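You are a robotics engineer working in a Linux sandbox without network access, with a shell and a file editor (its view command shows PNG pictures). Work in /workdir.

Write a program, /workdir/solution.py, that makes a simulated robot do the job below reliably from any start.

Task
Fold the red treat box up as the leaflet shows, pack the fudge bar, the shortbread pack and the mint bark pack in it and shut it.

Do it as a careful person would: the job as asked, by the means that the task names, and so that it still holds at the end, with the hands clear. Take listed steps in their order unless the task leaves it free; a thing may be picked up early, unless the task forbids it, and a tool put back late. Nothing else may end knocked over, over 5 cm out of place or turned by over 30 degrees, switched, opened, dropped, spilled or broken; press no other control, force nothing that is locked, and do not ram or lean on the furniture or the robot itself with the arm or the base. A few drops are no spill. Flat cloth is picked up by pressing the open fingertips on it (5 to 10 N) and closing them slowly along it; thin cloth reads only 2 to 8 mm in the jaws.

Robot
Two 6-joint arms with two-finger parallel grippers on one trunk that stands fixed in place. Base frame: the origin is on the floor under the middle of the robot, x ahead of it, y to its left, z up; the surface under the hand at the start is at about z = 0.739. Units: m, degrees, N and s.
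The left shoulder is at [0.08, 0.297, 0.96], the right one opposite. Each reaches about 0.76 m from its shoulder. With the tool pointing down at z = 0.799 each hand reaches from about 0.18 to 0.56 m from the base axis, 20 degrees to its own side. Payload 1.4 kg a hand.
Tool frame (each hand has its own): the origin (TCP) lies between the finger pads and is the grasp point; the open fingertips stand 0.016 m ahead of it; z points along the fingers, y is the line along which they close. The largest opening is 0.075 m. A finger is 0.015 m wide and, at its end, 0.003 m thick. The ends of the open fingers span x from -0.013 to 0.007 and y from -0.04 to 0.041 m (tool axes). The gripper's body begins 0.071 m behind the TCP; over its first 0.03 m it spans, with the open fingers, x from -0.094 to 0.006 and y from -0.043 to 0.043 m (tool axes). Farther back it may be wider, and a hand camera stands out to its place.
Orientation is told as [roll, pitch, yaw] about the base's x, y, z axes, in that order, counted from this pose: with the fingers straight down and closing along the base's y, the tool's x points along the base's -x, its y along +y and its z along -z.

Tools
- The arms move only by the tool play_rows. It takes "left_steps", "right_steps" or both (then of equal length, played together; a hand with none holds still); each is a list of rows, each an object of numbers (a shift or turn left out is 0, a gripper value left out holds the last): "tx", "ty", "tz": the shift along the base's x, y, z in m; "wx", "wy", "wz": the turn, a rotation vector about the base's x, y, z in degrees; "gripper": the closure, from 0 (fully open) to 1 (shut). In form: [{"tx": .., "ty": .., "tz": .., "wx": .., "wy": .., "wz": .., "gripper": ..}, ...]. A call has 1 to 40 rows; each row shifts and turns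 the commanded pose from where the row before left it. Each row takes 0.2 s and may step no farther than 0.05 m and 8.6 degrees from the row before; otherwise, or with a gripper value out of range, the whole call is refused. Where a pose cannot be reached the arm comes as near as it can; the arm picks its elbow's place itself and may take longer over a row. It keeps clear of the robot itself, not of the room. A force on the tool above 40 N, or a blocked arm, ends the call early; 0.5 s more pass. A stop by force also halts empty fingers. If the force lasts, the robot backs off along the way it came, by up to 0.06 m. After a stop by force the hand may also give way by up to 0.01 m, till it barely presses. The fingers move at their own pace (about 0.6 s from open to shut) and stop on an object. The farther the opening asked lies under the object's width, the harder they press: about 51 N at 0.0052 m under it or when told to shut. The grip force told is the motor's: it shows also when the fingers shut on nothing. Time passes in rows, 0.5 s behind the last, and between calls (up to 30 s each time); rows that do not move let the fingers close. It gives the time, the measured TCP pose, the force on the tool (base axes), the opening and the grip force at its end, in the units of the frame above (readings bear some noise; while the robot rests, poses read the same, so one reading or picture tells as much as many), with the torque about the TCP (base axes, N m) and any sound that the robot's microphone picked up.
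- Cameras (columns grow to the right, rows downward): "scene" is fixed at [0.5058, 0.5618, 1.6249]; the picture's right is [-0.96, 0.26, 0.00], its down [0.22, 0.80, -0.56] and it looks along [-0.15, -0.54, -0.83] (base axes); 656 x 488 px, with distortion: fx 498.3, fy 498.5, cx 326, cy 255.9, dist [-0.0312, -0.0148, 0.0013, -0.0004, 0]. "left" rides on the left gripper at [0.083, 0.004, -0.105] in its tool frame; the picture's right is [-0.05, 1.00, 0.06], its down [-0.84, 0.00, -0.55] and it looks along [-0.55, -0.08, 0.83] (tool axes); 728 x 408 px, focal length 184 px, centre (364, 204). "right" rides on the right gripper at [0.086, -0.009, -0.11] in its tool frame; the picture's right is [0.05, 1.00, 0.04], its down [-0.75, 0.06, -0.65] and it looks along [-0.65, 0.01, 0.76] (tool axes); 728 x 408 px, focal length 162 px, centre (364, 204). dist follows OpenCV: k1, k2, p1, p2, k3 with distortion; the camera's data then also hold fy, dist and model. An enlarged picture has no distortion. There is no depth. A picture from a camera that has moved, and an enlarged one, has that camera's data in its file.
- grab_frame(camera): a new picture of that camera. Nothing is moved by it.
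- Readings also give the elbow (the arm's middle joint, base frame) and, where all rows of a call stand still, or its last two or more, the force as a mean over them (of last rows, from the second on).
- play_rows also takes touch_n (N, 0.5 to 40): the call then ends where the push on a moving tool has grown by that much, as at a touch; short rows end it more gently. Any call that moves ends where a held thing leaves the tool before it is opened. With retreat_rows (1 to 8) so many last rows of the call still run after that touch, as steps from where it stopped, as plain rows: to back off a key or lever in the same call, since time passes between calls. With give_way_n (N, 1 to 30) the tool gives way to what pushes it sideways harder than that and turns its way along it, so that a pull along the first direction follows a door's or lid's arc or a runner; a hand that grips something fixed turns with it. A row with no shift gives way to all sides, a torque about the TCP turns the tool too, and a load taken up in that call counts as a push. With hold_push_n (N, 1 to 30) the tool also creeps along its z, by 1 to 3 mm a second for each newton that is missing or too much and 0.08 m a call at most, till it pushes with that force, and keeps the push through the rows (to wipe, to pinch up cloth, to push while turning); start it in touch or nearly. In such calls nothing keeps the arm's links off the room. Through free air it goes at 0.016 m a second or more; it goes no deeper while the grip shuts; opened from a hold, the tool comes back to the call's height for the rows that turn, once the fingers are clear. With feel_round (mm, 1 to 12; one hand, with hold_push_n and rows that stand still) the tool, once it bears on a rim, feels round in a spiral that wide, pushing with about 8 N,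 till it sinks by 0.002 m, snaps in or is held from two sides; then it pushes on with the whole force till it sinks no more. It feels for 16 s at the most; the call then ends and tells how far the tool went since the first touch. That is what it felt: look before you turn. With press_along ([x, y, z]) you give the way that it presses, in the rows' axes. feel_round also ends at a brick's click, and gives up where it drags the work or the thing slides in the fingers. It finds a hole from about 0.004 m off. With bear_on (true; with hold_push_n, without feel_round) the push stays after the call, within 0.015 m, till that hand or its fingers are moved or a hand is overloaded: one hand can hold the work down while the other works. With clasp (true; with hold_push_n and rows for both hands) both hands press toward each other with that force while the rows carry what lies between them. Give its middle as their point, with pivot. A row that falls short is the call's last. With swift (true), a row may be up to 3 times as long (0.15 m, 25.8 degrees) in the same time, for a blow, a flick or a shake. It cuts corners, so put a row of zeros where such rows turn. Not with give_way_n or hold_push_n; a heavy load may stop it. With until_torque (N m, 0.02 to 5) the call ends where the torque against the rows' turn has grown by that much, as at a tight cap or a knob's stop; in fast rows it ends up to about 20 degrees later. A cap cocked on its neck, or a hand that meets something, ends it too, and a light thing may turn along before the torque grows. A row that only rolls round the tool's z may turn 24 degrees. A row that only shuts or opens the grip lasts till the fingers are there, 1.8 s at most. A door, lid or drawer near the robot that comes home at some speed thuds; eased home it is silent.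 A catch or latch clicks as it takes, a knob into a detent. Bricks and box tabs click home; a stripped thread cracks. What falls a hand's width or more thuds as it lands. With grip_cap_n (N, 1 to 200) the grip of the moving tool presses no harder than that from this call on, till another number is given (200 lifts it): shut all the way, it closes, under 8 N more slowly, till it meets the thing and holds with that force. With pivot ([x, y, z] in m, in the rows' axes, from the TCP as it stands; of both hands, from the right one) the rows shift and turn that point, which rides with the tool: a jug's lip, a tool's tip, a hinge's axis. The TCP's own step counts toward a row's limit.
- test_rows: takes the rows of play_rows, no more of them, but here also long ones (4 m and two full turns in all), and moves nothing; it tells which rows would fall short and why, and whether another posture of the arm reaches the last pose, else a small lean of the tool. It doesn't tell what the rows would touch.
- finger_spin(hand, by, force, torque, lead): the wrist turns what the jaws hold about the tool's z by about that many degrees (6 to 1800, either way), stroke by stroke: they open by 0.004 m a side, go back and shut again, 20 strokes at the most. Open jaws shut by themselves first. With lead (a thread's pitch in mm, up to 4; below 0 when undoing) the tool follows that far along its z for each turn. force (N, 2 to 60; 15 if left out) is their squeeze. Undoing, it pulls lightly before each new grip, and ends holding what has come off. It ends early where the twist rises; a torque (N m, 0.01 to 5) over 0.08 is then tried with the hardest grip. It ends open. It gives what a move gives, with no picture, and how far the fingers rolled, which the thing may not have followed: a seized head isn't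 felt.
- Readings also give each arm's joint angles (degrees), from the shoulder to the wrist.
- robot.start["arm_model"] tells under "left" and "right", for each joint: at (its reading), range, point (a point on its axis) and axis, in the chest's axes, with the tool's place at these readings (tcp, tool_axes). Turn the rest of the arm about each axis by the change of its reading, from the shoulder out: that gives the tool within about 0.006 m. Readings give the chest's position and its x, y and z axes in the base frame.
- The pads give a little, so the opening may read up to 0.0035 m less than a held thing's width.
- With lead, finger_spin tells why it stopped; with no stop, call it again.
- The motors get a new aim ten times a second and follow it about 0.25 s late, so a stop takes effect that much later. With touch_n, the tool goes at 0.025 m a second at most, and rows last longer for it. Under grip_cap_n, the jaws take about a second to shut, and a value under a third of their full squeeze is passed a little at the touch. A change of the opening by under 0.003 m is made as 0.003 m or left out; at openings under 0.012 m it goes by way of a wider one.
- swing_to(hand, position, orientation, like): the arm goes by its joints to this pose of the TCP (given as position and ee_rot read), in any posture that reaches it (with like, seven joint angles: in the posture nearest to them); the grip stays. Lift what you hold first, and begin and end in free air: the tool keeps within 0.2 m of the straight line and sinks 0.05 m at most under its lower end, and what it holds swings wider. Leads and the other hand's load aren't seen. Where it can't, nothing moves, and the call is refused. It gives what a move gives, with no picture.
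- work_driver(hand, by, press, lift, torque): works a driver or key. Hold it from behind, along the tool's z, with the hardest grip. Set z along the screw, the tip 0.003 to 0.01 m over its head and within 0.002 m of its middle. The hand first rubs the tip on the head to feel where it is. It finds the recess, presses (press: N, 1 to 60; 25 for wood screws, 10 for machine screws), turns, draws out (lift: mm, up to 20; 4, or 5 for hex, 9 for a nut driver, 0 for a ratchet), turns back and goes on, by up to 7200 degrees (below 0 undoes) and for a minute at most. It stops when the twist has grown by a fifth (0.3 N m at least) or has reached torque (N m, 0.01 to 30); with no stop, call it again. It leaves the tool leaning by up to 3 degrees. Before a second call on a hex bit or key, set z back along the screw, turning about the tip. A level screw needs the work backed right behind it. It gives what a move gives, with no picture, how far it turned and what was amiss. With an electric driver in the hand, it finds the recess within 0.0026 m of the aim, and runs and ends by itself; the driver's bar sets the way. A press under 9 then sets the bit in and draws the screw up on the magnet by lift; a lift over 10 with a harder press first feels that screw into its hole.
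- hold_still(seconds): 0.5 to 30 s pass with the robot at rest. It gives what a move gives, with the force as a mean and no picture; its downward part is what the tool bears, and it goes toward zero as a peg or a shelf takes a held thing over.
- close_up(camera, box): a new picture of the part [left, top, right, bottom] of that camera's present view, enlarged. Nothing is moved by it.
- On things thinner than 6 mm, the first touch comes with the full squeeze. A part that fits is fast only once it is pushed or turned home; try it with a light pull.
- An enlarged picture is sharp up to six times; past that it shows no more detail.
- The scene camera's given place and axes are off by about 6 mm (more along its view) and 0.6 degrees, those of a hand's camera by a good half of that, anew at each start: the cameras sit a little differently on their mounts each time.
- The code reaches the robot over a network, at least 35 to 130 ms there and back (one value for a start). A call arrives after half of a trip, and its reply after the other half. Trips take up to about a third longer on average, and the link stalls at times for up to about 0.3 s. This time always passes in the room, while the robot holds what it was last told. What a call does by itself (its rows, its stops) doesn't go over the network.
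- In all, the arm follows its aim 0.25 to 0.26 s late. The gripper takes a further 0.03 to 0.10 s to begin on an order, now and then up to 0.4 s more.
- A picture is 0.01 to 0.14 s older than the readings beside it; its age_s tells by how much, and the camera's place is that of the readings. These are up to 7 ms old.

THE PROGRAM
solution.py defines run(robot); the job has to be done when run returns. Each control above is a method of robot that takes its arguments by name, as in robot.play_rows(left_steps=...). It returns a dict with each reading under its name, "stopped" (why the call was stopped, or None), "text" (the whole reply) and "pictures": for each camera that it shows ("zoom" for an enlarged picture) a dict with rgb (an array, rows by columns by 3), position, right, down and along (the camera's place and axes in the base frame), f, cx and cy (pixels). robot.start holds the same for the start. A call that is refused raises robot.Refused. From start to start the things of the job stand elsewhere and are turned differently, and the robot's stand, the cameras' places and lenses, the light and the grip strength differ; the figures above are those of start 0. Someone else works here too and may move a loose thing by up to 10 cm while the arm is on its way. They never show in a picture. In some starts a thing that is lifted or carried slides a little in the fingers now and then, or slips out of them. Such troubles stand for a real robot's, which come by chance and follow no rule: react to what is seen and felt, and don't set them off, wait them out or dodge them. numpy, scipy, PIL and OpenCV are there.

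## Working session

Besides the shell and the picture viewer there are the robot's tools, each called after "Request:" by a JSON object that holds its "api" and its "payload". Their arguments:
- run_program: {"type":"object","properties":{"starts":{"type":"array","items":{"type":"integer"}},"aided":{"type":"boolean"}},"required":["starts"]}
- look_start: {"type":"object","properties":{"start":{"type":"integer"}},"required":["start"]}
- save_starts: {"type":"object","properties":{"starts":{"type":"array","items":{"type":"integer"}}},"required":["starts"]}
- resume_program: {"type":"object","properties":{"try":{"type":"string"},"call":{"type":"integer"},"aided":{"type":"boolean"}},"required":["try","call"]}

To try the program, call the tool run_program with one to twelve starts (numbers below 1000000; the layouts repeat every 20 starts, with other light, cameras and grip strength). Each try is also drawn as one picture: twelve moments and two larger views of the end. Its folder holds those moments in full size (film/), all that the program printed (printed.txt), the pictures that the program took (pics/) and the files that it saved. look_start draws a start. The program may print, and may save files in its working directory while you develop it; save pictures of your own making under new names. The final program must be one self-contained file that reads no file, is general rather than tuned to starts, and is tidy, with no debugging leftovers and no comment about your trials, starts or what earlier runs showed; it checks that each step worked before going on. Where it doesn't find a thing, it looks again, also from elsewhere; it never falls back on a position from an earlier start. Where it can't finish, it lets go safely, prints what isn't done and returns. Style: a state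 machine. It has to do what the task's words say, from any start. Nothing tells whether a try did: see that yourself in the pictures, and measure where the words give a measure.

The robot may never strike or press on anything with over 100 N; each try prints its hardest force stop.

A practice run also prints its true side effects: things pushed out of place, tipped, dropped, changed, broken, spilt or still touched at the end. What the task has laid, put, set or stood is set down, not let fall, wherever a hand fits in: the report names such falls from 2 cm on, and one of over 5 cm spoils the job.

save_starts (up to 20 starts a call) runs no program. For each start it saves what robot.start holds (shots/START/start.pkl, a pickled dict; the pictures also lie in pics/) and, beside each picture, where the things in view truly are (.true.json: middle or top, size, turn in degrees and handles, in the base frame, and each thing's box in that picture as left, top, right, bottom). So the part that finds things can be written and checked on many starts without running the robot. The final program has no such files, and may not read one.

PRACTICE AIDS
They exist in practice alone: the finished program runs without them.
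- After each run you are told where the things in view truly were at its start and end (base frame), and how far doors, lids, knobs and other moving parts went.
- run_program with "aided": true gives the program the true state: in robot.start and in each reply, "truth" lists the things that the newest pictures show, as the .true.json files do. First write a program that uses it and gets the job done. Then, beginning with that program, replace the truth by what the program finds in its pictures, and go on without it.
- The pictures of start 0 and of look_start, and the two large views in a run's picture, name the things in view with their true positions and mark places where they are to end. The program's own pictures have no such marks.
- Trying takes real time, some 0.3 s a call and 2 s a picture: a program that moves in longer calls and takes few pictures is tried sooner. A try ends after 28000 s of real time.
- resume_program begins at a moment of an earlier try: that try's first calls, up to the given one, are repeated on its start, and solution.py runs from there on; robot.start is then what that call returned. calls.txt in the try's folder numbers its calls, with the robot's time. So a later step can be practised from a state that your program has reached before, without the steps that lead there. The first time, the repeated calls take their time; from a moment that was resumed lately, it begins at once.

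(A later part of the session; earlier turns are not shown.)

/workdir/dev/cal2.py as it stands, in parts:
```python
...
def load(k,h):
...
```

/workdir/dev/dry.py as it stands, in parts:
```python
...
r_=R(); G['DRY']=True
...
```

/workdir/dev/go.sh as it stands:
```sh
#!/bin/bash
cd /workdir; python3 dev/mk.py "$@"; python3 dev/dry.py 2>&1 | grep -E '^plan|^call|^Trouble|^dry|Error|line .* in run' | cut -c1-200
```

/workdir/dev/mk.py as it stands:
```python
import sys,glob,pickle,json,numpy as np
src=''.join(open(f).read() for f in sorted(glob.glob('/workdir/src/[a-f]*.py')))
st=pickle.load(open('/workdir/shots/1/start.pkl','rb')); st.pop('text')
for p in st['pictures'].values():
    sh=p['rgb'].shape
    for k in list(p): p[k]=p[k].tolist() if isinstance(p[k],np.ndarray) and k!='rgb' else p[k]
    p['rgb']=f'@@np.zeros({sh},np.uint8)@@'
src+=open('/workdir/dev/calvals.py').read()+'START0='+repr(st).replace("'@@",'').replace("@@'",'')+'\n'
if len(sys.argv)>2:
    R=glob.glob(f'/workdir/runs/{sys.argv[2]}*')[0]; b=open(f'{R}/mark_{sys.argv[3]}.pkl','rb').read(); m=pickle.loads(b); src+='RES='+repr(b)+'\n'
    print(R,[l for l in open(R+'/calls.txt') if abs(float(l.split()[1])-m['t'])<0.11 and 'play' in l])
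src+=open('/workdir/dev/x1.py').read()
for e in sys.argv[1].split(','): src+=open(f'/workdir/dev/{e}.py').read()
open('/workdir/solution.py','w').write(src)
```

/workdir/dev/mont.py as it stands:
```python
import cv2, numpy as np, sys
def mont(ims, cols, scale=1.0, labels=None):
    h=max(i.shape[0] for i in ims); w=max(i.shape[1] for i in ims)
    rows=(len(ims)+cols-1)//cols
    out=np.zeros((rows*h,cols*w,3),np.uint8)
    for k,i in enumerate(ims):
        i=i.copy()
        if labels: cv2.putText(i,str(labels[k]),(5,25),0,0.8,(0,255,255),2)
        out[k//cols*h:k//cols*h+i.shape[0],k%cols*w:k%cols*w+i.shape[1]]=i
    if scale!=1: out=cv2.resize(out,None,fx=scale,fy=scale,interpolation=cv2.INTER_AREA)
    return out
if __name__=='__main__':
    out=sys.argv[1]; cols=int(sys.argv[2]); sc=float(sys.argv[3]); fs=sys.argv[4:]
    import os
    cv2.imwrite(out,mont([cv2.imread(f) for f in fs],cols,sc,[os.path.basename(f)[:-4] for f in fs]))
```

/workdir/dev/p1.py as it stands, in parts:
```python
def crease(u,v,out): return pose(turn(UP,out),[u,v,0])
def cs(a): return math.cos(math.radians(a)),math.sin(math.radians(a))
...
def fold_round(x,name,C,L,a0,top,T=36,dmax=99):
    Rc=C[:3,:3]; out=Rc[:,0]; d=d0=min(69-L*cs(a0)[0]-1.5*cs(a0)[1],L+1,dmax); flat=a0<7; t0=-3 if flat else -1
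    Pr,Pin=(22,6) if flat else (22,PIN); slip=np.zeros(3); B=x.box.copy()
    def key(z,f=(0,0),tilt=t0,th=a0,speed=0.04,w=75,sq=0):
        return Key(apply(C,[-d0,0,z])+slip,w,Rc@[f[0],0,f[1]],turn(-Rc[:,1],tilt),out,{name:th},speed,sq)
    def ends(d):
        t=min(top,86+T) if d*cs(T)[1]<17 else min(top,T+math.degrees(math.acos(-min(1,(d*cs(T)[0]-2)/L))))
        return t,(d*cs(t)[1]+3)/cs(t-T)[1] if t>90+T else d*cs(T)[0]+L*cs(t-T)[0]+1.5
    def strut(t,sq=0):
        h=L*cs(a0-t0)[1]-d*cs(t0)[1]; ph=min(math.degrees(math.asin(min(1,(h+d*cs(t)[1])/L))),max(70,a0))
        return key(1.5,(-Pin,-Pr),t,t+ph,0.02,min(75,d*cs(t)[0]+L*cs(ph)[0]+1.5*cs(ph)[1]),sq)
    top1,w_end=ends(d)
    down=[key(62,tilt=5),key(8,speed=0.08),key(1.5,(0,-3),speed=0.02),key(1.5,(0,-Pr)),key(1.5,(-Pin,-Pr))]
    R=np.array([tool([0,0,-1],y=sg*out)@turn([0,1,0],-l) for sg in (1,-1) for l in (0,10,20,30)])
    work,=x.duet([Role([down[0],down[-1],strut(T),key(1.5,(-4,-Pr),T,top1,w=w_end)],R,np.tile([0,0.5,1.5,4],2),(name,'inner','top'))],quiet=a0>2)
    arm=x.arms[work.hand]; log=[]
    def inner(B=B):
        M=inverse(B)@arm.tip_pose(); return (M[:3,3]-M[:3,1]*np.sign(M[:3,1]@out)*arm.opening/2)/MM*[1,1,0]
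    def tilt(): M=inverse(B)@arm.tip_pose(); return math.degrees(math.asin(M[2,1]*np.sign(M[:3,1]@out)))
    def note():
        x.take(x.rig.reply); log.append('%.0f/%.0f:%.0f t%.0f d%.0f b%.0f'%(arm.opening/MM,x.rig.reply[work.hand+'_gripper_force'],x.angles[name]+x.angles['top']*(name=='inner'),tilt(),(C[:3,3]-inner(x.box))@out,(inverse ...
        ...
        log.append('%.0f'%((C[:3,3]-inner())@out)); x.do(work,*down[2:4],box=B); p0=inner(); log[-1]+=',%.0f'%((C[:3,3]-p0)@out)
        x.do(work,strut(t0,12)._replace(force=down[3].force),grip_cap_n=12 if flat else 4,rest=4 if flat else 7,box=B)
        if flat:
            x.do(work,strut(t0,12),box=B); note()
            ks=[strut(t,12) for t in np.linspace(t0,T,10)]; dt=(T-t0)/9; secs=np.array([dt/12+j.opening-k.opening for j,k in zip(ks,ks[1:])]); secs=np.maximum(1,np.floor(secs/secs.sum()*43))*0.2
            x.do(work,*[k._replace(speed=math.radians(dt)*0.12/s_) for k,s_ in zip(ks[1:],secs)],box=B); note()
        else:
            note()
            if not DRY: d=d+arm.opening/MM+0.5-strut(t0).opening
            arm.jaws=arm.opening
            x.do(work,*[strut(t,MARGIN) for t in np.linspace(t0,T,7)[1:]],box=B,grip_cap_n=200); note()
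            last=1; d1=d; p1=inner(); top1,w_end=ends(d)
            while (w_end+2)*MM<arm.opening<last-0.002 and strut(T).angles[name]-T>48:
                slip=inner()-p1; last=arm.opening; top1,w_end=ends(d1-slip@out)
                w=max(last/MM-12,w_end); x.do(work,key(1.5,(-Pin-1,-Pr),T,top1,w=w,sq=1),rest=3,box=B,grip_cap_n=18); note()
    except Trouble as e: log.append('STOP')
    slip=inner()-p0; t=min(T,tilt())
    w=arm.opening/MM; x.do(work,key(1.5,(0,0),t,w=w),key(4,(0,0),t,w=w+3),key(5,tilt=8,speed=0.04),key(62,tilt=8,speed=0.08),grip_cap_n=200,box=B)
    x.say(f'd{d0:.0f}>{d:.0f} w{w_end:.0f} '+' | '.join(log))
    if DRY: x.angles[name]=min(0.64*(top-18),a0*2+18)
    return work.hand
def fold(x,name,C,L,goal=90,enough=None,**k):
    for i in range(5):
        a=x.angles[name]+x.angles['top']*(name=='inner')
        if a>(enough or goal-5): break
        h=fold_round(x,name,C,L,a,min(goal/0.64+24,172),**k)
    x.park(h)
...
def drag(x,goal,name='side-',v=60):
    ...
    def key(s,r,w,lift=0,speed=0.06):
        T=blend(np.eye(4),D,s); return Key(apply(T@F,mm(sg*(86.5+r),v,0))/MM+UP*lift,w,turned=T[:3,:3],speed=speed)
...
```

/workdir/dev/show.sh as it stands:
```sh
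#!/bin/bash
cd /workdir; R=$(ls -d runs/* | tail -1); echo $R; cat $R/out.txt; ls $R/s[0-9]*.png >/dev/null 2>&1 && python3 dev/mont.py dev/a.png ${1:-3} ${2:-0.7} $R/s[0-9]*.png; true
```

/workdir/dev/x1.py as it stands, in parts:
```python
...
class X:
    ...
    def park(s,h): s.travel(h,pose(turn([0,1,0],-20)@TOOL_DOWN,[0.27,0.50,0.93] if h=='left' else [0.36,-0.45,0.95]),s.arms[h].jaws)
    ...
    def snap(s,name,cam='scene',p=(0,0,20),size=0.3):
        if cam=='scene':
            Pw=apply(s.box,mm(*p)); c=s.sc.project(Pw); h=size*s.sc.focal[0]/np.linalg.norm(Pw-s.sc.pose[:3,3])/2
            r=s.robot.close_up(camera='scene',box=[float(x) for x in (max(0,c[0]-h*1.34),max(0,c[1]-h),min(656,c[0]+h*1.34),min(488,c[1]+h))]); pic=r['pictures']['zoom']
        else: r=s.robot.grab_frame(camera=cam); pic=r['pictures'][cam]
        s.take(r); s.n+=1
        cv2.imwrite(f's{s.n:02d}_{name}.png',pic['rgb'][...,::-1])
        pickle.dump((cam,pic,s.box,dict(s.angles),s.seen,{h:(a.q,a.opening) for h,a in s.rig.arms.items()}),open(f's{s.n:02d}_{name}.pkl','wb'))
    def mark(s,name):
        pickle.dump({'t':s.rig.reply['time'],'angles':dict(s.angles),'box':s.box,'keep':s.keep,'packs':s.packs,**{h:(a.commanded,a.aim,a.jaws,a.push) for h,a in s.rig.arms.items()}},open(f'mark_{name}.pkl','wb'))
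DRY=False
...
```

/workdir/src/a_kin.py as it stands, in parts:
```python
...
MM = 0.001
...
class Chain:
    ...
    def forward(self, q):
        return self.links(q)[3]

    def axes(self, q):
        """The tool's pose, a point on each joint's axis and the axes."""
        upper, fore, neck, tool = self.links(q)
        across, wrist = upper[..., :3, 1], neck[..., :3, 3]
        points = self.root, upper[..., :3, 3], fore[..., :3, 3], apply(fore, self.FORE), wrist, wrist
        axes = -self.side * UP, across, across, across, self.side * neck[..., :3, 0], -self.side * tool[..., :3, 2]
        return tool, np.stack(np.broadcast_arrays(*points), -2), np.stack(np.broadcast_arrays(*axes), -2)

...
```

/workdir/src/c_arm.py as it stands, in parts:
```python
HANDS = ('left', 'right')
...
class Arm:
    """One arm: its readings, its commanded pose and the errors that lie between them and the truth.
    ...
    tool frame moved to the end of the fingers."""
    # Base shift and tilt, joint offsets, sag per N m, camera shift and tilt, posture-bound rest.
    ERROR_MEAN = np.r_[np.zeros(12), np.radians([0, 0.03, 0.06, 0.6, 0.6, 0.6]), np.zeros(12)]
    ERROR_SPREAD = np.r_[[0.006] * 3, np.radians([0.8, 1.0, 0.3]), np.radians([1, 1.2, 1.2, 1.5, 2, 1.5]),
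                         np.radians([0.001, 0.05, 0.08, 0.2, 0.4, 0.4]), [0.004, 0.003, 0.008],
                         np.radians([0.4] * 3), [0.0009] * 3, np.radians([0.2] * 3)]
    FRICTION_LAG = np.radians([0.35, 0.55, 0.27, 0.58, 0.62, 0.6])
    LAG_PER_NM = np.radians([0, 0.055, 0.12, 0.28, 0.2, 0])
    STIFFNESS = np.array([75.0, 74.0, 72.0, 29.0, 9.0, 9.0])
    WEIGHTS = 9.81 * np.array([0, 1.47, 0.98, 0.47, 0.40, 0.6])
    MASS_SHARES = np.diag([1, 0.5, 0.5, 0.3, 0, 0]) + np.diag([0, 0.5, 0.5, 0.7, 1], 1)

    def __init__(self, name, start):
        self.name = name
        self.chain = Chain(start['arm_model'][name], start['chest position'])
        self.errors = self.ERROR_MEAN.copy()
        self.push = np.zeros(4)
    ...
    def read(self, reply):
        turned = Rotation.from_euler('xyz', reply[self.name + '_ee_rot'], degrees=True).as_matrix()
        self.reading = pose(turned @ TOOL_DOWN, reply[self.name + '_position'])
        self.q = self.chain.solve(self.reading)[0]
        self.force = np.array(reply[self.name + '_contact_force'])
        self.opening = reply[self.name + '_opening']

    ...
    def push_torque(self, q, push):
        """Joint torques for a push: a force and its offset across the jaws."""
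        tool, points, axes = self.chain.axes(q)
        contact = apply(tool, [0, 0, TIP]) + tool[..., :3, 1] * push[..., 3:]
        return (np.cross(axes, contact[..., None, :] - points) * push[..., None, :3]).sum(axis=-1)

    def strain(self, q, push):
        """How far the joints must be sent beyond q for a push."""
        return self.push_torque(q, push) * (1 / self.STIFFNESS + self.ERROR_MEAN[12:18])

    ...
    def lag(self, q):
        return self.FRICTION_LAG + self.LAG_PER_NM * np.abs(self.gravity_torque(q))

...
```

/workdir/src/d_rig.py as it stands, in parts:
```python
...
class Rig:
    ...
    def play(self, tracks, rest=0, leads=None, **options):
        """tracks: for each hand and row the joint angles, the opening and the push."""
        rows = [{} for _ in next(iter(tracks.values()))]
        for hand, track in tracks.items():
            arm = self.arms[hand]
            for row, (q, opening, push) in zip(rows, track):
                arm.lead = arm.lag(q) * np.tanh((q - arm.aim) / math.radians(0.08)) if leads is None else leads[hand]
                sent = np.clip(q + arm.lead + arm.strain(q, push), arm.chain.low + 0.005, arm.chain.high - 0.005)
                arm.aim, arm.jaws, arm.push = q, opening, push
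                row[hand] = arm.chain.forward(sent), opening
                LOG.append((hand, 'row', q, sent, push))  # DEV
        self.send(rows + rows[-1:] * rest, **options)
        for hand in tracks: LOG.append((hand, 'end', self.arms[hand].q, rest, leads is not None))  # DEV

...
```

Request:
{"api": "resume_program", "payload": {"try": "043_start1", "call": 131, "aided": true}}

```text
start 1: the program ran to its end; ended at 587 s after 142 calls; force stops 0; side effects: none; picture: runs/051_start1/film.png
truly, at the start (base frame, m): red treat box middle [0.365, 0.037, 0.74], turned -179.0 degrees; fudge bar middle [0.206, 0.441, 0.749], turned -117.0 degrees; red treat box inside top [0.365, 0.035, 0.742], turned -179.0 degrees; shortbread pack middle [0.525, 0.138, 0.748], turned -92.0 degrees; mint bark pack middle [0.586, -0.322, 0.748], turned 9.0 degrees; red treat box wall top middle [0.363, 0.181, 0.74], turned to -0.0 degrees (shut 90.0, open 0.0); red treat box front wall middle [0.363, 0.153, 0.74], turned to -0.0 degrees (shut 90.0, open 0.0); red treat box inner wall middle [0.362, 0.208, 0.74], turned to 0.0 degrees (shut 90.0, open 0.0); red treat box right front ear middle [0.252, 0.153, 0.74], turned to -0.0 degrees (shut 90.0, open 0.0); red treat box left front ear middle [0.474, 0.156, 0.74], turned to -0.0 degrees (shut 90.0, open 0.0); red treat box right back ear middle [0.255, -0.081, 0.74], turned to 0.0 degrees (shut 90.0, open 0.0); red treat box right side middle [0.253, 0.035, 0.74], turned to 0.0 degrees (shut 90.0, open 0.0); red treat box back wall middle [0.366, -0.08, 0.74], turned to -0.0 degrees (shut 90.0, open 0.0); red treat box left side middle [0.476, 0.038, 0.74], turned to 0.0 degrees (shut 90.0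, open 0.0); red treat box right lid wing middle [0.267, -0.195, 0.74], turned to 0.0 degrees (shut 90.0, open 0.0); red treat box lid middle [0.368, -0.191, 0.74], turned to 0.0 degrees (shut 90.0, open 0.0)
truly, at the end (base frame, m): red treat box middle [0.435, 0.015, 0.74], turned -177.0 degrees; fudge bar middle [0.206, 0.441, 0.749], turned -117.0 degrees; red treat box inside top [0.435, 0.013, 0.742], turned -177.0 degrees; shortbread pack middle [0.546, 0.138, 0.748], turned -96.0 degrees; mint bark pack middle [0.586, -0.322, 0.748], turned 9.0 degrees; red treat box lid flap middle [0.452, -0.296, 0.76], turned to 97.2 degrees (shut 90.0, open 0.0); red treat box right lid wing middle [0.36, -0.22, 0.758], turned to 72.7 degrees (shut 90.0, open 0.0); red treat box lid middle [0.447, -0.212, 0.74], turned to 0.0 degrees (shut 90.0, open 0.0); red treat box left lid wing middle [0.528, -0.211, 0.759], turned to 93.3 degrees (shut 90.0, open 0.0); spray bottle middle [0.709, -0.453, 0.874], turned -158.0 degrees; red treat box right back ear middle [0.351, -0.105, 0.764], turned to 0.8 degrees (shut 90.0, open 0.0); red treat box inner wall middle [0.426, 0.186, 0.74], turned to -0.0 degrees (shut 90.0, open 0.0); red treat box right front ear middle [0.339, 0.127, 0.764], turned to 0.9 degrees (shut 90.0, open 0.0); red treat box back wall middle [0.441, -0.101, 0.74], turned to -0.0 degrees (shut 90.0, open 0.0); red treat box wall top middle [0.427, 0.159, 0.74], turned to -0.0 degrees (shut 90.0, open 0.0); red treat box left back ear middle [0.536, -0.095, 0.764], turned to -15.4 degrees (shut 90.0, open 0.0)
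truly, parts that move: red treat box wall top turns from 90 (shut) to 0 (open) degrees: -0 at the start, -0 to -0 on the way, -0 at the end; red treat box front wall turns from 90 (shut) to 0 (open) degrees: -0 at the start, -0 to -0 on the way, 0 at the end; red treat box inner wall turns from 90 (shut) to 0 (open) degrees: 0 at the start, 0 to 0 on the way, -0 at the end; red treat box right front ear turns from 90 (shut) to 0 (open) degrees: -0 at the start, -0 to 0.9 on the way, 0.9 at the end; red treat box left front ear turns from 90 (shut) to 0 (open) degrees: -0 at the start, -10.5 to -0 on the way, -10.5 at the end; red treat box right back ear turns from 90 (shut) to 0 (open) degrees: 0 at the start, 0 to 0.9 on the way, 0.8 at the end; red treat box right side turns from 90 (shut) to 0 (open) degrees: 0 at the start, 0 to 81.1 on the way, 80.6 at the end; red treat box back wall turns from 90 (shut) to 0 (open) degrees: -0 at the start, -0.1 to -0 on the way, -0 at the end
```

```bash
cd /workdir && dev/show.sh 2 0.8
```

```text
runs/051_start1
plan 0.0s right at(54 240 2) z(0 0 -100) x(0 -100 0) -0.0;
d28>28 w27 30,22 | 63/12:0 t-2 d23 b1 | 47/0:16 t40 d10 b0 box(424 4 179) front ear-=-8? side+=81 side-=87 wing+=16 back ear-=-16
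d29>24 w24 28,23 | 63/4:16 t-0 d24 b0 | 47/1:60 t40 d9 b-1 box(425 4 180) wing+=30
d33>28 w27 34,28 | 63/6:31 t-1 d28 b0 | 34/4:82 t42 d2 b-3 | 28/10:80 t44 d-5 b-5 box(426 2 -180) wing+=40
d37>31 w27 36,31 | 62/3:40 t-0 d31 b0 | 38/0:106 t40 d25 b0 | 23/0:125 t41 d22 b0 | 26/0:121 t40 d22 b0 box(430 5 -178) wing+=66
d42>30 w25 43,37 | 46/0:74 t-1 d35 b0 | 36/0:116 t39 d31 b0 | 21/2:137 t41 d27 b0 | 24/0:130 t39 d27 b0 box(434 7 -176) wing+=73
plan 0.0s right at(-54 240 2) z(0 0 -100) x(0 -100 0) -0.0;
NOTE ['stopped in row 38 (right hand): the held thing left the tool; the comm']
d28>28 w27 29,31 | 64/11:1 t-2 d24 b0 | 47/0:24 t41 d6 b-4 box(431 8 -177) front ear-=-10 wing-=24
d31>26 w21 31,35 | 63/11:27 t-1 d27 b-1 | 43/0:83 t41 d14 b-2 | 34/14:68 t43 d-4 b-6 | 34/15:67 t43 d-4 b-6 box(427 8 -177) wing-=38
d36>33 w16 36,41 | 66/3:49 t-2 d41 b0 | 38/0:118 t39 d37 b0 | 24/0:140 t40 d35 b0 | 14/0:158 t40 d34 b0 box(431 9 -178) wing-=85
d42>43 w13 43,46 | 47/2:89 t-1 d45 b0 | 37/0:127 t38 d43 b0 | 22/0:151 t40 d42 b0 | 12/0:166 t40 d41 b0 box(435 10 -177) wing-=93
plan 0.0s right at(0 285 2) z(-17 0 -98) x(98 0 -17) -0.6;
d29>29 w28 29,29 | 70/9:0 t-2 d32 b2 | 53/9:60 t37 d23 b-1 box(435 11 -177) flap=29
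d33>33 w15 32,33 | 68/6:30 t-1 d35 b0 | 40/0:104 t35 d32 b0 | 27/0:122 t36 d32 b0 | 13/0:156 t36 d32 b0 box(435 13 -177) flap=83
d41>36 w14 41,42 | 42/5:90 t-1 d42 b1 | 34/0:125 t35 d43 b1 | 22/0:150 t35 d43 b1 | 13/0:164 t35 d43 b1 box(435 14 -177) flap=92
d41>40 w12 43,41 | 43/5:92 t-1 d43 b1 | 29/0:136 t35 d43 b1 | 16/0:161 t35 d43 b1 | 10/0:169 t35 d43 b1 box(435 15 -177) flap=97
```

```bash
cd /workdir && cat dev/t.py dev/L.py; cat > dev/t2.py <<'EOF'
import pickle,sys,glob,numpy as np
exec(open('/workdir/dev/L.py').read())
np.set_printoptions(precision=1,suppress=True,linewidth=200)
st=pickle.load(open('/workdir/shots/1/start.pkl','rb')); A={h:Arm(h,st) for h in HANDS}
LOG=pickle.load(open(glob.glob(f'/workdir/runs/{sys.argv[1]}*')[0]+'/log.pkl','rb'))
n=0
for i,l in enumerate(LOG):
    if l[1]=='end' and LOG[i-1][1]=='row' and abs(LOG[i-1][4][2])>10:
        h,_,q,sent,push=LOG[i-1]; a=A[h]; T=a.chain.forward(q); n+=1
        if n>int(sys.argv[3]) or n<int(sys.argv[2]): continue
        print(n,'tilt%3.0f'%np.degrees(np.arccos(-T[2,2])),'q',np.degrees(q).round(),'q-aim',np.degrees(l[2]-q),'sent-q',np.degrees(sent-l[2]),'tau',a.push_torque(q,push))
EOF
python3 dev/t2.py 051 1 8;  python3 dev/t2.py 051 22 29; python3 dev/t2.py 051 41 47
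```

```text
from L import *
LG=pickle.load(open(glob.glob('/workdir/runs/047*')[0]+'/log.pkl','rb'))
st=pickle.load(open('/workdir/shots/1/start.pkl','rb')); A={h:Arm(h,st) for h in HANDS}
np.set_printoptions(precision=1)
n=0
for i,e in enumerate(LG):
    if e[1]!='end': continue
    n+=1
    a=A[e[0]]; _,_,aim,sent,push=LG[i-1]; q=e[2]
    tool,pts,ax=a.chain.axes(q); c=apply(tool,[0,0,TIP])+tool[:3,1]*push[3]; J=np.cross(ax,c-pts)
    tau=(sent-q)*a.STIFFNESS; w=1/(a.lag(q)*a.STIFFNESS)
    F=np.linalg.lstsq(J*w[:,None],tau*w,rcond=None)[0]
    if n<11 or 47<n<56 or n>77: print(n,'S' if e[4] else ' ','push',push[:3].round(),'F',F.round(),'res',(tau-J@push[:3])*w,'aim-q',np.degrees(aim-q), 'tip',(gap(a.chain.forward(aim),tool)[:3]*1000).round())
import sys,glob,pickle,json
sys.path.insert(0,'/workdir/dev')
from mont import mont
for f in sorted(glob.glob('/workdir/src/*.py')): exec(compile(open(f).read(),f,'exec'))
np.set_printoptions(precision=2, suppress=True, linewidth=200)
POSES=pickle.load(open('/workdir/dev/poses.pkl','rb'))
def true_box(k):
    c,a=POSES[k%20]; return pose(turn(UP,np.degrees(a)),c)
1 tilt  3 q [  4.  21. 139.  17.  90.  96.] q-aim [-0.1  0.2  0.9  0.9  0.6  0.1] sent-q [ 0.1  5.   2.8  2.2  5.8 -0.4] tau [ 0.   6.4  4.3  1.2  0.9 -0. ]
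2 tilt  3 q [  4.  22. 138.  17.  90.  96.] q-aim [-0.2  0.7  0.4  0.8  0.6 -0.1] sent-q [ 0.1  5.3  2.6  2.7  5.8 -0.4] tau [ 0.   6.4  4.2  1.1  0.9 -0. ]
3 tilt  3 q [  4.  22. 138.  17.  90.  96.] q-aim [-0.2  0.1  0.3  0.3  0.6  0.1] sent-q [-0.1  4.   1.  -1.3  6.6  1.4] tau [-0.4  5.1  1.5 -0.4  1.   0.2]
4 tilt 36 q [ 3. 53. 88. 76. 87. 93.] q-aim [ 0.3  1.1 -0.3  0.7  1.4  2.1] sent-q [ -0.7   4.   -0.8 -10.5   3.9   3.2] tau [-0.4  5.  -0.6 -4.1  0.8  0.8]
5 tilt  1 q [  4.  22. 137.  20.  89.  96.] q-aim [-0.1  0.1  0.9  0.7  0.6 -0.1] sent-q [0.1 5.  2.6 1.9 5.8 0. ] tau [ 0.   6.4  4.2  1.   0.9 -0. ]
6 tilt  1 q [  4.  23. 136.  21.  89.  96.] q-aim [-0.2  0.6  0.5  0.3  0.7  0. ] sent-q [ 0.   5.3  2.4  2.7  5.8 -0.3] tau [ 0.   6.4  4.1  0.9  0.9 -0. ]
7 tilt 36 q [ 2. 54. 87. 76. 87. 93.] q-aim [ 0.1  1.4 -0.7  1.7  1.3  1.4] sent-q [-0.5  4.3  0.5 -9.9  4.2  2.8] tau [-0.2  5.7  0.5 -3.5  0.8  0.7]
8 tilt  1 q [  4.  23. 135.  21.  89.  95.] q-aim [-0.2  0.3  0.6  0.9  0.6 -0.1] sent-q [0.2 4.9 3.  1.6 5.9 0.1] tau [ 0.   6.5  4.2  1.   0.9 -0. ]
22 tilt  3 q [ 3. 64. 58. 61. 89. 90.] q-aim [-0.1  0.2  0.3 -0.   0.5 -0.1] sent-q [ 0.1  7.4  3.3 -2.8  6.5  0.4] tau [ 0.   9.4  4.2 -1.1  1.   0. ]
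23 tilt  3 q [ 3. 63. 60. 60. 89. 90.] q-aim [-0.  -0.2  1.  -1.8  0.6 -0.2] sent-q [ 0.   6.5  3.4 -1.5  6.4  0.5] tau [ 0.   9.4  4.2 -1.   1.   0. ]
24 tilt  3 q [ 3. 63. 60. 60. 89. 90.] q-aim [ 0.1  0.3  0.7 -0.9  0.6 -0.3] sent-q [ 0.1  8.3  4.6  2.1  6.5 -1.3] tau [ 0.3 10.7  6.2  0.5  1.  -0.2]
25 tilt 36 q [  3.  36. 123. -15.  89.  90.] q-aim [ 0.3  1.9  3.1 -6.5  1.2 -1.1] sent-q [-0.1  6.   5.  16.3  3.5 -4.5] tau [ 0.3 10.7  8.6  4.1  0.7 -0.8]
26 tilt  1 q [ 3. 59. 68. 54. 89. 91.] q-aim [-0.2  0.4  0.3  0.2  0.5  0.1] sent-q [ 0.2  7.   3.3 -2.5  6.6 -0. ] tau [ 0.   9.2  4.2 -0.9  1.   0. ]
27 tilt  1 q [ 3. 58. 70. 53. 89. 91.] q-aim [-0.2 -0.3  1.2 -1.3  0.7  0. ] sent-q [ 0.2  6.4  3.2 -1.4  6.4  0. ] tau [ 0.   9.2  4.2 -0.8  1.   0. ]
28 tilt 36 q [  3.  35. 127. -18.  90.  91.] q-aim [-0.1  1.   2.8 -5.8  0.8 -0.7] sent-q [ 0.3  6.1  4.  14.3  4.3 -4.1] tau [ 0.1  9.8  7.2  3.6  0.7 -0.7]
29 tilt 36 q [  3.  35. 129. -20.  90.  91.] q-aim [-0.1  2.1  2.6 -8.7  1.2 -1. ] sent-q [ 0.3  6.8  4.6 18.   3.6 -4. ] tau [ 0.2 10.   7.6  3.9  0.7 -0.7]
41 tilt 11 q [ -3.  41. 101.  28.  85.  -5.] q-aim [0.4 0.2 0.2 0.5 1.6 0.1] sent-q [-0.4  6.4  3.4 -0.7  5.6 -1.5] tau [ 0.   8.1  4.2 -0.1  1.  -0.2]
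42 tilt 11 q [ -3.  41. 101.  28.  85.  -5.] q-aim [ 0.3  0.1  0.6  0.4  1.4 -0.2] sent-q [ 0.1  5.9  3.5 -0.8  5.6 -0.6] tau [ 0.   8.1  4.3 -0.1  1.  -0.2]
43 tilt 11 q [ -3.  41. 101.  28.  85.  -5.] q-aim [ 0.5  0.1  0.5  0.4  0.8 -0.1] sent-q [ 1.3  6.5  3.4 -0.1 -1.5  0.5] tau [ 2.3  8.2  4.5  0.1 -0.1  0.1]
44 tilt 37 q [ 16.  46.  96.  34. 126.   9.] q-aim [-0.1  0.6 -0.4  1.2 -1.4 -0. ] sent-q [  2.3   6.7   2.4  -2.9 -17.    5.5] tau [ 2.3  7.7  3.2 -0.9 -2.7  0.7]
45 tilt 10 q [ -2.  41. 101.  27.  88.  -4.] q-aim [0.  0.2 0.6 0.4 0.4 0.1] sent-q [-0.   6.3  3.  -0.5  6.  -1.3] tau [ 0.   8.1  4.3 -0.   0.9 -0.2]
46 tilt 10 q [ -1.  41. 102.  27.  88.  -4.] q-aim [ 0.1  0.2  0.4  0.5  0.2 -0.1] sent-q [ 0.3  6.   3.6 -0.8  5.9 -0.4] tau [ 0.   8.1  4.3 -0.   0.8 -0.2]
47 tilt 37 q [ 17.  48.  95.  35. 127.  11.] q-aim [-0.6  0.3 -0.6  1.5 -2.9 -0.4] sent-q [  1.8   7.    2.7  -3.1 -12.8   5.3] tau [ 1.2  7.8  3.3 -0.9 -2.4  0.6]
```

```bash
cd /workdir && cat runs/049_start1/out.txt | cut -c1-600; python3 - <<'EOF'
p='/workdir/src/c_arm.py'; s=open(p).read()
s=s.replace("return self.push_torque(q, push) * (1 / self.STIFFNESS + self.ERROR_MEAN[12:18])","return self.push_torque(q, push) / self.STIFFNESS")
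open(p,'w').write(s)
p='/workdir/src/d_rig.py'; s=open(p).read()
s=s.replace("rest, leads is not None))  # DEV","rest, leads is not None, np.r_[self.reply[hand + '_contact_force'], self.reply[hand + '_moment']], self.reply['text']))  # DEV")
open(p,'w').write(s)
p='/workdir/dev/t2.py'; s=open(p).read()
s=s.replace("print(n,'tilt","tl,pt,ax=a.chain.axes(l[2]); tau=-(np.cross(ax,tl[:3,3]-pt)@l[5][:3]+ax@l[5][3:])\n        print(n,'F',l[5][:3].round(),'defl',np.degrees(tau/[80,80,80,40,10,10]),'tilt").replace(",'q',np.degrees(q).round()","").replace(",'tau',a.push_torque(q,push)","")
open(p,'w').write(s)
EOF
cat > dev/e12.py <<'EOF'

def main(x):
    for i in range(2): fold_round(x,'wing+',crease(82.2,240,0),40.6,x.angles['wing+'],170)
    for i in range(2): fold_round(x,'wing-',crease(-82.2,240,180),40.6,x.angles['wing-'],170)
EOF
dev/go.sh p1,p2,e12 043 sides
```

```text
before left bias [-1.4 -0.3 -1.2 2.3 -1.6 -0.9] under [ 0.3 0.1 0. -0.1 0.2 0.3]
['time: 287.9']
['time: 287.0', "left joints allow a turn about the tool's z of: [70.0, -170.0]"]
every row is in reach
after left bias [-0. 0. -0.3 0. 0. -0.1] under [ 0.1 0.1 -0. 0.1 0. -0. ]
before right bias [-0.2 -0.9 0.7 -1. 0.2 0.5] under [-0. 0.2 -0.2 0.2 -0. 0.1]
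after right bias [ 0.1 -0.1 -0.1 0. 0. 0. ] under [-0.1 0.4 -0.4 0.4 -0.1 -0. ]
/workdir/runs/043_start1 ['131 279.6 s play_rows\n']
dry ok
plan 0.0s right at(54 240 2) z(0 0 -100) x(0 -100 0) -0.0;
plan 0.0s right at(-54 240 2) z(0 0 -100) x(0 -100 0) -0.0;
```

Request:
{"api": "resume_program", "payload": {"try": "043_start1", "call": 131, "aided": true}}

```text
start 1: the program ran to its end; ended at 372 s after 41 calls; force stops 0; side effects: none; picture: runs/052_start1/film.png
truly, at the start (base frame, m): red treat box middle [0.365, 0.037, 0.74], turned -179.0 degrees; fudge bar middle [0.206, 0.441, 0.749], turned -117.0 degrees; red treat box inside top [0.365, 0.035, 0.742], turned -179.0 degrees; shortbread pack middle [0.525, 0.138, 0.748], turned -92.0 degrees; mint bark pack middle [0.586, -0.322, 0.748], turned 9.0 degrees; red treat box wall top middle [0.363, 0.181, 0.74], turned to -0.0 degrees (shut 90.0, open 0.0); red treat box front wall middle [0.363, 0.153, 0.74], turned to -0.0 degrees (shut 90.0, open 0.0); red treat box inner wall middle [0.362, 0.208, 0.74], turned to 0.0 degrees (shut 90.0, open 0.0); red treat box right front ear middle [0.252, 0.153, 0.74], turned to -0.0 degrees (shut 90.0, open 0.0); red treat box left front ear middle [0.474, 0.156, 0.74], turned to -0.0 degrees (shut 90.0, open 0.0); red treat box right back ear middle [0.255, -0.081, 0.74], turned to 0.0 degrees (shut 90.0, open 0.0); red treat box right side middle [0.253, 0.035, 0.74], turned to 0.0 degrees (shut 90.0, open 0.0); red treat box back wall middle [0.366, -0.08, 0.74], turned to -0.0 degrees (shut 90.0, open 0.0); red treat box left side middle [0.476, 0.038, 0.74], turned to 0.0 degrees (shut 90.0, open 0.0); red treat box right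 lid wing middle [0.267, -0.195, 0.74], turned to 0.0 degrees (shut 90.0, open 0.0); red treat box lid middle [0.368, -0.191, 0.74], turned to 0.0 degrees (shut 90.0, open 0.0)
truly, at the end (base frame, m): red treat box middle [0.418, 0.0, 0.74], turned -178.0 degrees; fudge bar middle [0.206, 0.441, 0.749], turned -117.0 degrees; red treat box inside top [0.418, -0.002, 0.742], turned -178.0 degrees; shortbread pack middle [0.545, 0.138, 0.748], turned -97.0 degrees; mint bark pack middle [0.586, -0.322, 0.748], turned 9.0 degrees; red treat box left lid wing middle [0.523, -0.228, 0.751], turned to 34.1 degrees (shut 90.0, open 0.0); red treat box lid middle [0.425, -0.227, 0.74], turned to 0.0 degrees (shut 90.0, open 0.0); red treat box left back ear middle [0.517, -0.112, 0.764], turned to -15.5 degrees (shut 90.0, open 0.0); red treat box lid flap middle [0.428, -0.334, 0.74], turned to 0.2 degrees (shut 90.0, open 0.0); red treat box back wall middle [0.422, -0.116, 0.74], turned to -0.0 degrees (shut 90.0, open 0.0); red treat box right lid wing middle [0.326, -0.233, 0.749], turned to 28.4 degrees (shut 90.0, open 0.0); red treat box right back ear middle [0.331, -0.118, 0.764], turned to 0.9 degrees (shut 90.0, open 0.0); red treat box left side middle [0.506, 0.003, 0.765], turned to 86.6 degrees (shut 90.0, open 0.0); spray bottle middle [0.709, -0.453, 0.874], turned -158.0 degrees; red treat box right side middle [0.328, -0.003, 0.765], turned to 80.6 degrees (shut 90.0, open 0.0); red treat box left front ear middle [0.508, 0.12, 0.764], turned to -10.7 degrees (shut 90.0, open 0.0)
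truly, parts that move: red treat box wall top turns from 90 (shut) to 0 (open) degrees: -0 at the start, -0 to -0 on the way, -0 at the end; red treat box front wall turns from 90 (shut) to 0 (open) degrees: -0 at the start, -0 to -0 on the way, 0 at the end; red treat box inner wall turns from 90 (shut) to 0 (open) degrees: 0 at the start, 0 to 0 on the way, -0 at the end; red treat box right front ear turns from 90 (shut) to 0 (open) degrees: -0 at the start, -0 to 0.9 on the way, 0.9 at the end; red treat box left front ear turns from 90 (shut) to 0 (open) degrees: -0 at the start, -10.7 to -0 on the way, -10.7 at the end; red treat box right back ear turns from 90 (shut) to 0 (open) degrees: 0 at the start, 0 to 0.9 on the way, 0.9 at the end; red treat box right side turns from 90 (shut) to 0 (open) degrees: 0 at the start, 0 to 81.1 on the way, 80.6 at the end; red treat box back wall turns from 90 (shut) to 0 (open) degrees: -0 at the start, -0.1 to -0 on the way, -0 at the end
```

```bash
cd /workdir && dev/show.sh 2 0.8; python3 dev/t2.py 052 1 30
```

```text
runs/052_start1
plan 0.0s right at(54 240 2) z(0 0 -100) x(0 -100 0) -0.0;
d28>28 w27 30,24 | 62/14:0 t-2 d23 b1 | 48/0:14 t40 d10 b0 box(425 4 179) front ear-=-8? side+=81 side-=87 wing+=14 back ear-=-16
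d29>24 w23 29,24 | 63/4:14 t-0 d24 b0 | 50/0:59 t40 d11 b-1 box(424 3 179) wing+=28
plan 0.0s right at(-54 240 2) z(0 0 -100) x(0 -100 0) -0.0;
d28>28 w27 28,32 | 64/11:1 t-2 d24 b0 | 46/0:20 t42 d10 b-1 box(426 4 180) front ear-=-10 wing-=20
NOTE ['stopped in row 2 (right hand): the held thing left the tool; the comma']
d30>35 w25 32,35 | 73/5:21 t-2 d35 b0 | 46/3:83 t41 d17 b-2 | 36/16:62 t44 d-6 b-10 | 36/16:61 t43 d-8 b-10 box(418 0 -178) wing-=34
1 F [-2. -0. 26.] defl [ 0.1  4.7  2.5  0.8  6.7 -0.1] tilt  3 q-aim [-0.   0.1  0.8  0.8  0.5  0.1] sent-q [ 0.   4.9  2.6  1.6  5.3 -0.3]
2 F [-2. -1. 26.] defl [ 0.2  4.6  2.3  0.3  6.1 -0.1] tilt  3 q-aim [0.1 0.6 0.5 0.6 0.6 0.1] sent-q [-0.2  5.2  2.3  2.2  5.2 -0.6]
3 F [-7. -1. 22.] defl [-0.2  3.3  0.5 -1.2  5.8  1.6] tilt  3 q-aim [-0.2 -0.   0.4  0.2  0.6  0.2] sent-q [-0.1  3.9  0.8 -0.9  5.9  1.2]
4 F [-6.  2. 13.] defl [-0.7  1.8 -0.8 -4.   3.2  3.8] tilt 36 q-aim [ 0.2  1.4 -0.9  1.4  1.3  2. ] sent-q [-0.6  3.5 -0.2 -8.6  3.6  2.8]
5 F [-2. -1. 26.] defl [0.2 4.8 2.5 0.5 6.  0. ] tilt  1 q-aim [ 0.1  0.1  0.7  0.9  0.5 -0.1] sent-q [-0.1  4.9  2.6  1.1  5.4  0.1]
6 F [-5. -0. 26.] defl [-0.1  4.6  1.7 -0.4  6.6  0.5] tilt  1 q-aim [ 0.1  0.8  0.4  0.4  0.6 -0.1] sent-q [-0.2  5.   2.3  2.   5.3 -0.2]
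7 F [-4.  2. 16.] defl [-0.8  2.8 -0.1 -3.7  4.6  3.8] tilt 36 q-aim [ 0.3  1.1 -0.6  1.7  1.2  1.2] sent-q [-0.7  4.3  0.4 -7.7  3.8  2.6]
8 F [-4.  0. 21.] defl [-0.1  6.2  2.5 -0.9  6.3  0.4] tilt  3 q-aim [0.1 0.2 0.1 0.4 0.7 0. ] sent-q [-0.1  6.6  3.  -2.5  6.1  0.2]
9 F [ 6. -0. 18.] defl [ 0.2  6.   3.8  0.9  4.2 -0.6] tilt  3 q-aim [ 0.1 -0.   0.6 -1.5  0.8  0. ] sent-q [-0.   5.6  3.3 -1.1  6.   0.3]
10 F [-0.  0. 23.] defl [-0.2  6.6  3.1 -1.1  6.   0.5] tilt  3 q-aim [ 0.3  0.1  0.8 -0.9  0.8 -0.1] sent-q [ 0.1  7.6  4.1  2.   5.7 -1.4]
11 F [ 3. -1. 19.] defl [ 0.4  5.8  4.3  4.6  2.5 -3.9] tilt 36 q-aim [-0.   1.8  3.  -7.2 -0.1 -1.4] sent-q [ 0.4  5.7  4.3 14.7  3.6 -3.6]
12 F [-0.  0. 19.] defl [-0.1  5.4  2.3 -1.4  5.6  0.4] tilt  1 q-aim [0.  0.2 0.6 0.1 0.6 0.1] sent-q [-0.   6.6  2.6 -1.8  6.1 -0.1]
13 F [ 5.  0. 20.] defl [ 0.1  6.3  3.9  0.6  5.6 -1. ] tilt  1 q-aim [ 0.1  0.2  0.5 -0.2  0.6  0.1] sent-q [-0.   5.4  3.5 -2.   6.1  0. ]
14 F [-2. -2. 20.] defl [ 0.4  5.4  2.9  3.4  3.4 -3.3] tilt 36 q-aim [ 0.   1.1  2.9 -6.1  0.1 -0.9] sent-q [ 0.3  5.9  3.3 12.4  4.4 -3.5]
15 F [ 2. -2. 20.] defl [ 0.7  6.1  4.2  4.9  0.9 -3.8] tilt 36 q-aim [ 0.   2.4  2.5 -9.5  1.  -1.2] sent-q [ 0.3  6.   4.1 16.5  2.9 -3.2]
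16 F [-8.  0. 26.] defl [-0.2  6.3  2.2  3.4  4.1 -3.3] tilt 36 q-aim [-0.1  1.8  2.6 -7.9  0.5 -1.1] sent-q [-0.1  6.8  2.8 16.6  2.6 -4.1]
```

```bash
cd /workdir && sed -i 's/STIFFNESS = np.array(\[75.0, 74.0, 72.0, 29.0, 9.0, 9.0\])/STIFFNESS = np.array([78.0, 76.0, 74.0, 9.0, 9.0, 9.0])/' src/c_arm.py && sed -i 's/\[80,80,80,40,10,10\]/[80,80,80,10,10,10]/' dev/t2.py
cat > dev/e12.py <<'EOF'

def main(x):
    fold(x,'wing+',crease(82.2,240,0),40.6,goal=100,enough=88)
    fold(x,'wing-',crease(-82.2,240,180),40.6,goal=100,enough=88)
EOF
dev/go.sh p1,p2,e12 043 sides
```

```text
/workdir/runs/043_start1 ['131 279.6 s play_rows\n']
dry ok
plan 0.0s right at(54 240 2) z(0 0 -100) x(0 -100 0) -0.0;
plan 0.0s right at(-54 240 2) z(0 0 -100) x(0 -100 0) -0.0;
```

Request:
{"api": "resume_program", "payload": {"try": "043_start1", "call": 131, "aided": true}}

```text
start 1: the program ran to its end; ended at 477 s after 88 calls; force stops 0; side effects: none; picture: runs/053_start1/film.png
truly, at the start (base frame, m): red treat box middle [0.365, 0.037, 0.74], turned -179.0 degrees; fudge bar middle [0.206, 0.441, 0.749], turned -117.0 degrees; red treat box inside top [0.365, 0.035, 0.742], turned -179.0 degrees; shortbread pack middle [0.525, 0.138, 0.748], turned -92.0 degrees; mint bark pack middle [0.586, -0.322, 0.748], turned 9.0 degrees; red treat box wall top middle [0.363, 0.181, 0.74], turned to -0.0 degrees (shut 90.0, open 0.0); red treat box front wall middle [0.363, 0.153, 0.74], turned to -0.0 degrees (shut 90.0, open 0.0); red treat box inner wall middle [0.362, 0.208, 0.74], turned to 0.0 degrees (shut 90.0, open 0.0); red treat box right front ear middle [0.252, 0.153, 0.74], turned to -0.0 degrees (shut 90.0, open 0.0); red treat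 box left front ear middle [0.474, 0.156, 0.74], turned to -0.0 degrees (shut 90.0, open 0.0); red treat box right back ear middle [0.255, -0.081, 0.74], turned to 0.0 degrees (shut 90.0, open 0.0); red treat box right side middle [0.253, 0.035, 0.74], turned to 0.0 degrees (shut 90.0, open 0.0); red treat box back wall middle [0.366, -0.08, 0.74], turned to -0.0 degrees (shut 90.0, open 0.0); red treat box left side middle [0.476, 0.038, 0.74], turned to 0.0 degrees (shut 90.0, open 0.0); red treat box right lid wing middle [0.267, -0.195, 0.74], turned to 0.0 degrees (shut 90.0, open 0.0); red treat box lid middle [0.368, -0.191, 0.74], turned to 0.0 degrees (shut 90.0, open 0.0)
truly, at the end (base frame, m): red treat box middle [0.416, 0.008, 0.74], turned 179.0 degrees; fudge bar middle [0.206, 0.441, 0.749], turned -117.0 degrees; red treat box inside top [0.416, 0.007, 0.742], turned 179.0 degrees; shortbread pack middle [0.545, 0.138, 0.748], turned -98.0 degrees; mint bark pack middle [0.586, -0.322, 0.748], turned 9.0 degrees; red treat box lid flap middle [0.407, -0.325, 0.74], turned to 0.1 degrees (shut 90.0, open 0.0); red treat box right lid wing middle [0.328, -0.22, 0.759], turned to 90.3 degrees (shut 90.0, open 0.0); red treat box lid middle [0.41, -0.219, 0.74], turned to 0.0 degrees (shut 90.0, open 0.0); red treat box left lid wing middle [0.491, -0.224, 0.759], turned to 91.5 degrees (shut 90.0, open 0.0); spray bottle middle [0.709, -0.453, 0.874], turned -158.0 degrees; red treat box right back ear middle [0.323, -0.105, 0.764], turned to 0.9 degrees (shut 90.0, open 0.0); red treat box inner wall middle [0.42, 0.18, 0.74], turned to -0.0 degrees (shut 90.0, open 0.0); red treat box back wall middle [0.413, -0.108, 0.74], turned to -0.0 degrees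 (shut 90.0, open 0.0); red treat box right front ear middle [0.328, 0.128, 0.764], turned to 0.9 degrees (shut 90.0, open 0.0); red treat box left back ear middle [0.508, -0.109, 0.764], turned to -15.5 degrees (shut 90.0, open 0.0); red treat box wall top middle [0.419, 0.152, 0.74], turned to -0.0 degrees (shut 90.0, open 0.0)
truly, parts that move: red treat box wall top turns from 90 (shut) to 0 (open) degrees: -0 at the start, -0 to -0 on the way, -0 at the end; red treat box front wall turns from 90 (shut) to 0 (open) degrees: -0 at the start, -0 to -0 on the way, 0 at the end; red treat box inner wall turns from 90 (shut) to 0 (open) degrees: 0 at the start, 0 to 0 on the way, -0 at the end; red treat box right front ear turns from 90 (shut) to 0 (open) degrees: -0 at the start, -0 to 0.9 on the way, 0.9 at the end; red treat box left front ear turns from 90 (shut) to 0 (open) degrees: -0 at the start, -10.6 to -0 on the way, -10.6 at the end; red treat box right back ear turns from 90 (shut) to 0 (open) degrees: 0 at the start, 0 to 0.9 on the way, 0.9 at the end; red treat box right side turns from 90 (shut) to 0 (open) degrees: 0 at the start, 0 to 81.1 on the way, 80.7 at the end; red treat box back wall turns from 90 (shut) to 0 (open) degrees: -0 at the start, -0.1 to -0 on the way, -0 at the end
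```

```bash
cd /workdir && dev/show.sh 2 0.8; python3 dev/t2.py 053 1 8
```

```text
runs/053_start1
plan 0.0s right at(54 240 2) z(0 0 -100) x(0 -100 0) -0.0;
d28>28 w27 30,21 | 62/12:0 t-2 d22 b0 | 51/8:57 t38 d14 b0 box(427 4 179) front ear-=-8? side+=81 side-=87 wing+=26 back ear-=-16
d32>20 w8 30,23 | 56/12:27 t1 d18 b0 | 42/0:83 t39 d15 b0 | 33/15:71 t44 d-4 b-2 | 28/14:73 t41 d-4 b-2 | 28/16:73 t41 d-5 b-2 box(425 4 180) wing+=39
d37>28 w27 35,30 | 60/5:43 t1 d29 b0 | 36/0:110 t38 d27 b0 | 25/0:124 t39 d27 b0 box(429 5 -179) wing+=68
d42>30 w16 40,34 | 46/0:74 t0 d34 b0 | 36/0:115 t38 d32 b0 | 23/0:138 t39 d31 b0 | 15/0:154 t39 d31 b0 box(429 6 -179) wing+=85
d42>34 w16 44,37 | 38/3:91 t0 d36 b0 | 31/0:125 t37 d34 b0 | 19/0:151 t38 d34 b0 | 15/0:158 t38 d34 b0 box(429 6 -179) wing+=90
plan 0.0s right at(-54 240 2) z(0 0 -100) x(0 -100 0) -0.0;
d28>28 w27 29,31 | 65/14:1 t-2 d25 b0 | 50/7:51 t35 d13 b-9 box(420 6 -180) front ear-=-10 wing-=25
d31>26 w24 31,34 | 63/9:28 t-0 d26 b-0 | 43/0:84 t36 d20 b-4 | 31/0:103 t37 d18 b-4 | 22/0:115 t36 d18 b-4 box(415 8 178) wing-=62
d42>30 w16 43,45 | 50/2:81 t-2 d45 b-0 | 37/0:124 t35 d45 b-0 | 23/0:152 t35 d44 b-0 | 15/0:163 t35 d44 b-0 box(416 8 179) wing-=92
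1 F [-2.  0. 22.] defl [-0.1  4.2  2.4  3.8  6.2  0.1] tilt  3 q-aim [-0.   0.   0.5  1.8  0.5  0.1] sent-q [ 0.   4.8  2.8  5.8  5.2 -0.4]
2 F [-3.  0. 23.] defl [-0.1  4.2  2.   1.7  6.3 -0.1] tilt  3 q-aim [-0.1  0.7 -0.1  2.   0.7  0.2] sent-q [-0.   5.   2.7  5.7  5.1 -0.7]
3 F [-3. -0. 22.] defl [-0.   3.8  1.7 -0.1  5.8  0.5] tilt  3 q-aim [-0.1  0.3 -0.3  1.2  0.7  0.4] sent-q [-0.2  3.5  1.5 -3.7  5.9  1. ]
4 F [-13.  -0.  24.] defl [ -0.4   2.9  -2.1 -32.3   2.7   5.4] tilt 36 q-aim [ 0.2  0.2  0.9 -1.1  1.2  0.6] sent-q [ -0.6   4.7  -1.9 -24.1   3.7   4.2]
5 F [-0.  0. 22.] defl [-0.1  4.4  2.7  4.   6.4  0.3] tilt  1 q-aim [-0.   0.1  0.6  1.7  0.4 -0.1] sent-q [0.  4.8 2.7 4.6 5.5 0.1]
6 F [-3.  0. 24.] defl [-0.   4.5  2.2  0.1  5.6 -0.2] tilt  1 q-aim [-0.   0.8 -0.2  2.5  0.6  0. ] sent-q [-0.1  5.   2.9  3.9  5.4 -0.2]
7 F [-11.   0.  24.] defl [ -0.4   3.4  -1.5 -29.9   3.7   5.3] tilt 36 q-aim [ 0.2  0.3  1.2 -0.1  1.1  0.3] sent-q [ -0.5   5.2  -1.4 -21.7   3.9   3.6]
8 F [-11.   1.  25.] defl [ -0.6   3.4  -1.7 -32.7   4.8   5.4] tilt 36 q-aim [0.2 1.5 1.1 3.2 1.  0.4] sent-q [ -0.5   3.8  -1.7 -27.    4.3   4.1]
```

```bash
cd /workdir && python3 - <<'EOF'
p='/workdir/src/d_rig.py'; s=open(p).read()
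s=s.replace('''                arm.lead = arm.lag(q) * np.tanh((q - arm.aim) / math.radians(0.08)) if leads is None else leads[hand]
                sent = np.clip(q + arm.lead + arm.strain(q, push), arm.chain.low + 0.005, arm.chain.high - 0.005)
''','''                strain, lag = arm.strain(q, push), arm.lag(q)
                urge = 12 * (q - arm.aim) + (strain - arm.strain(q, arm.push)) * [1, 1, 1, 0, 0, 0]
                arm.lead = np.clip(arm.lead + urge, -lag, lag) if leads is None else leads[hand]
                sent = np.clip(q + arm.lead + strain, arm.chain.low + 0.005, arm.chain.high - 0.005)
''')
open(p,'w').write(s)
p='/workdir/dev/p1.py'; s=open(p).read()
s=s.replace("key(1.5,(0,-3),speed=0.02),key(1.5,(0,-Pr))","key(-1,speed=0.02),key(1.5,(0,-Pr))").replace("(22,6) if flat","(22,5) if flat")
s=s.replace("and strut(T).angles[name]-T>48:","and arm.opening/MM<(d-(inner()-p2)@out)*cs(T)[0]+L*cs(50)[0]:").replace("            arm.jaws=arm.opening\n","            arm.jaws=arm.opening; p2=inner()\n")
s=s.replace("if not DRY: d=d+arm.opening/MM+0.5-strut(t0).opening","if not DRY: d=(C[:3,3]-inner())@out if a0>35 else d+arm.opening/MM+1.5-strut(t0).opening")
open(p,'w').write(s)
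EOF
cat > dev/e10.py <<'EOF'

def main(x):
    for h in HANDS: x.park(h)
    fold(x,'side-',crease(-86.5,0,180),49,goal=94,enough=88)
    x.mark('far')
    drag(x,(0.405,0.0,-180))
    fold(x,'side+',crease(86.5,-30,0),49,goal=94,enough=88,T=34)
    x.snap('end'); x.mark('sides')
EOF
dev/go.sh p1,p2,e10
```

```text
call 43 room 33.7 deg arms 280 trunk 2
dry ok
plan 0.0s left at(-66 0 2) z(0 0 -100) x(0 -100 0) -0.0;
plan 0.0s right at(-115 99 74) z(-14 0 -99) x(0 100 0) -0.0;
plan 0.0s left at(66 -30 2) z(0 17 -98) x(0 -98 -17) -0.5;
```

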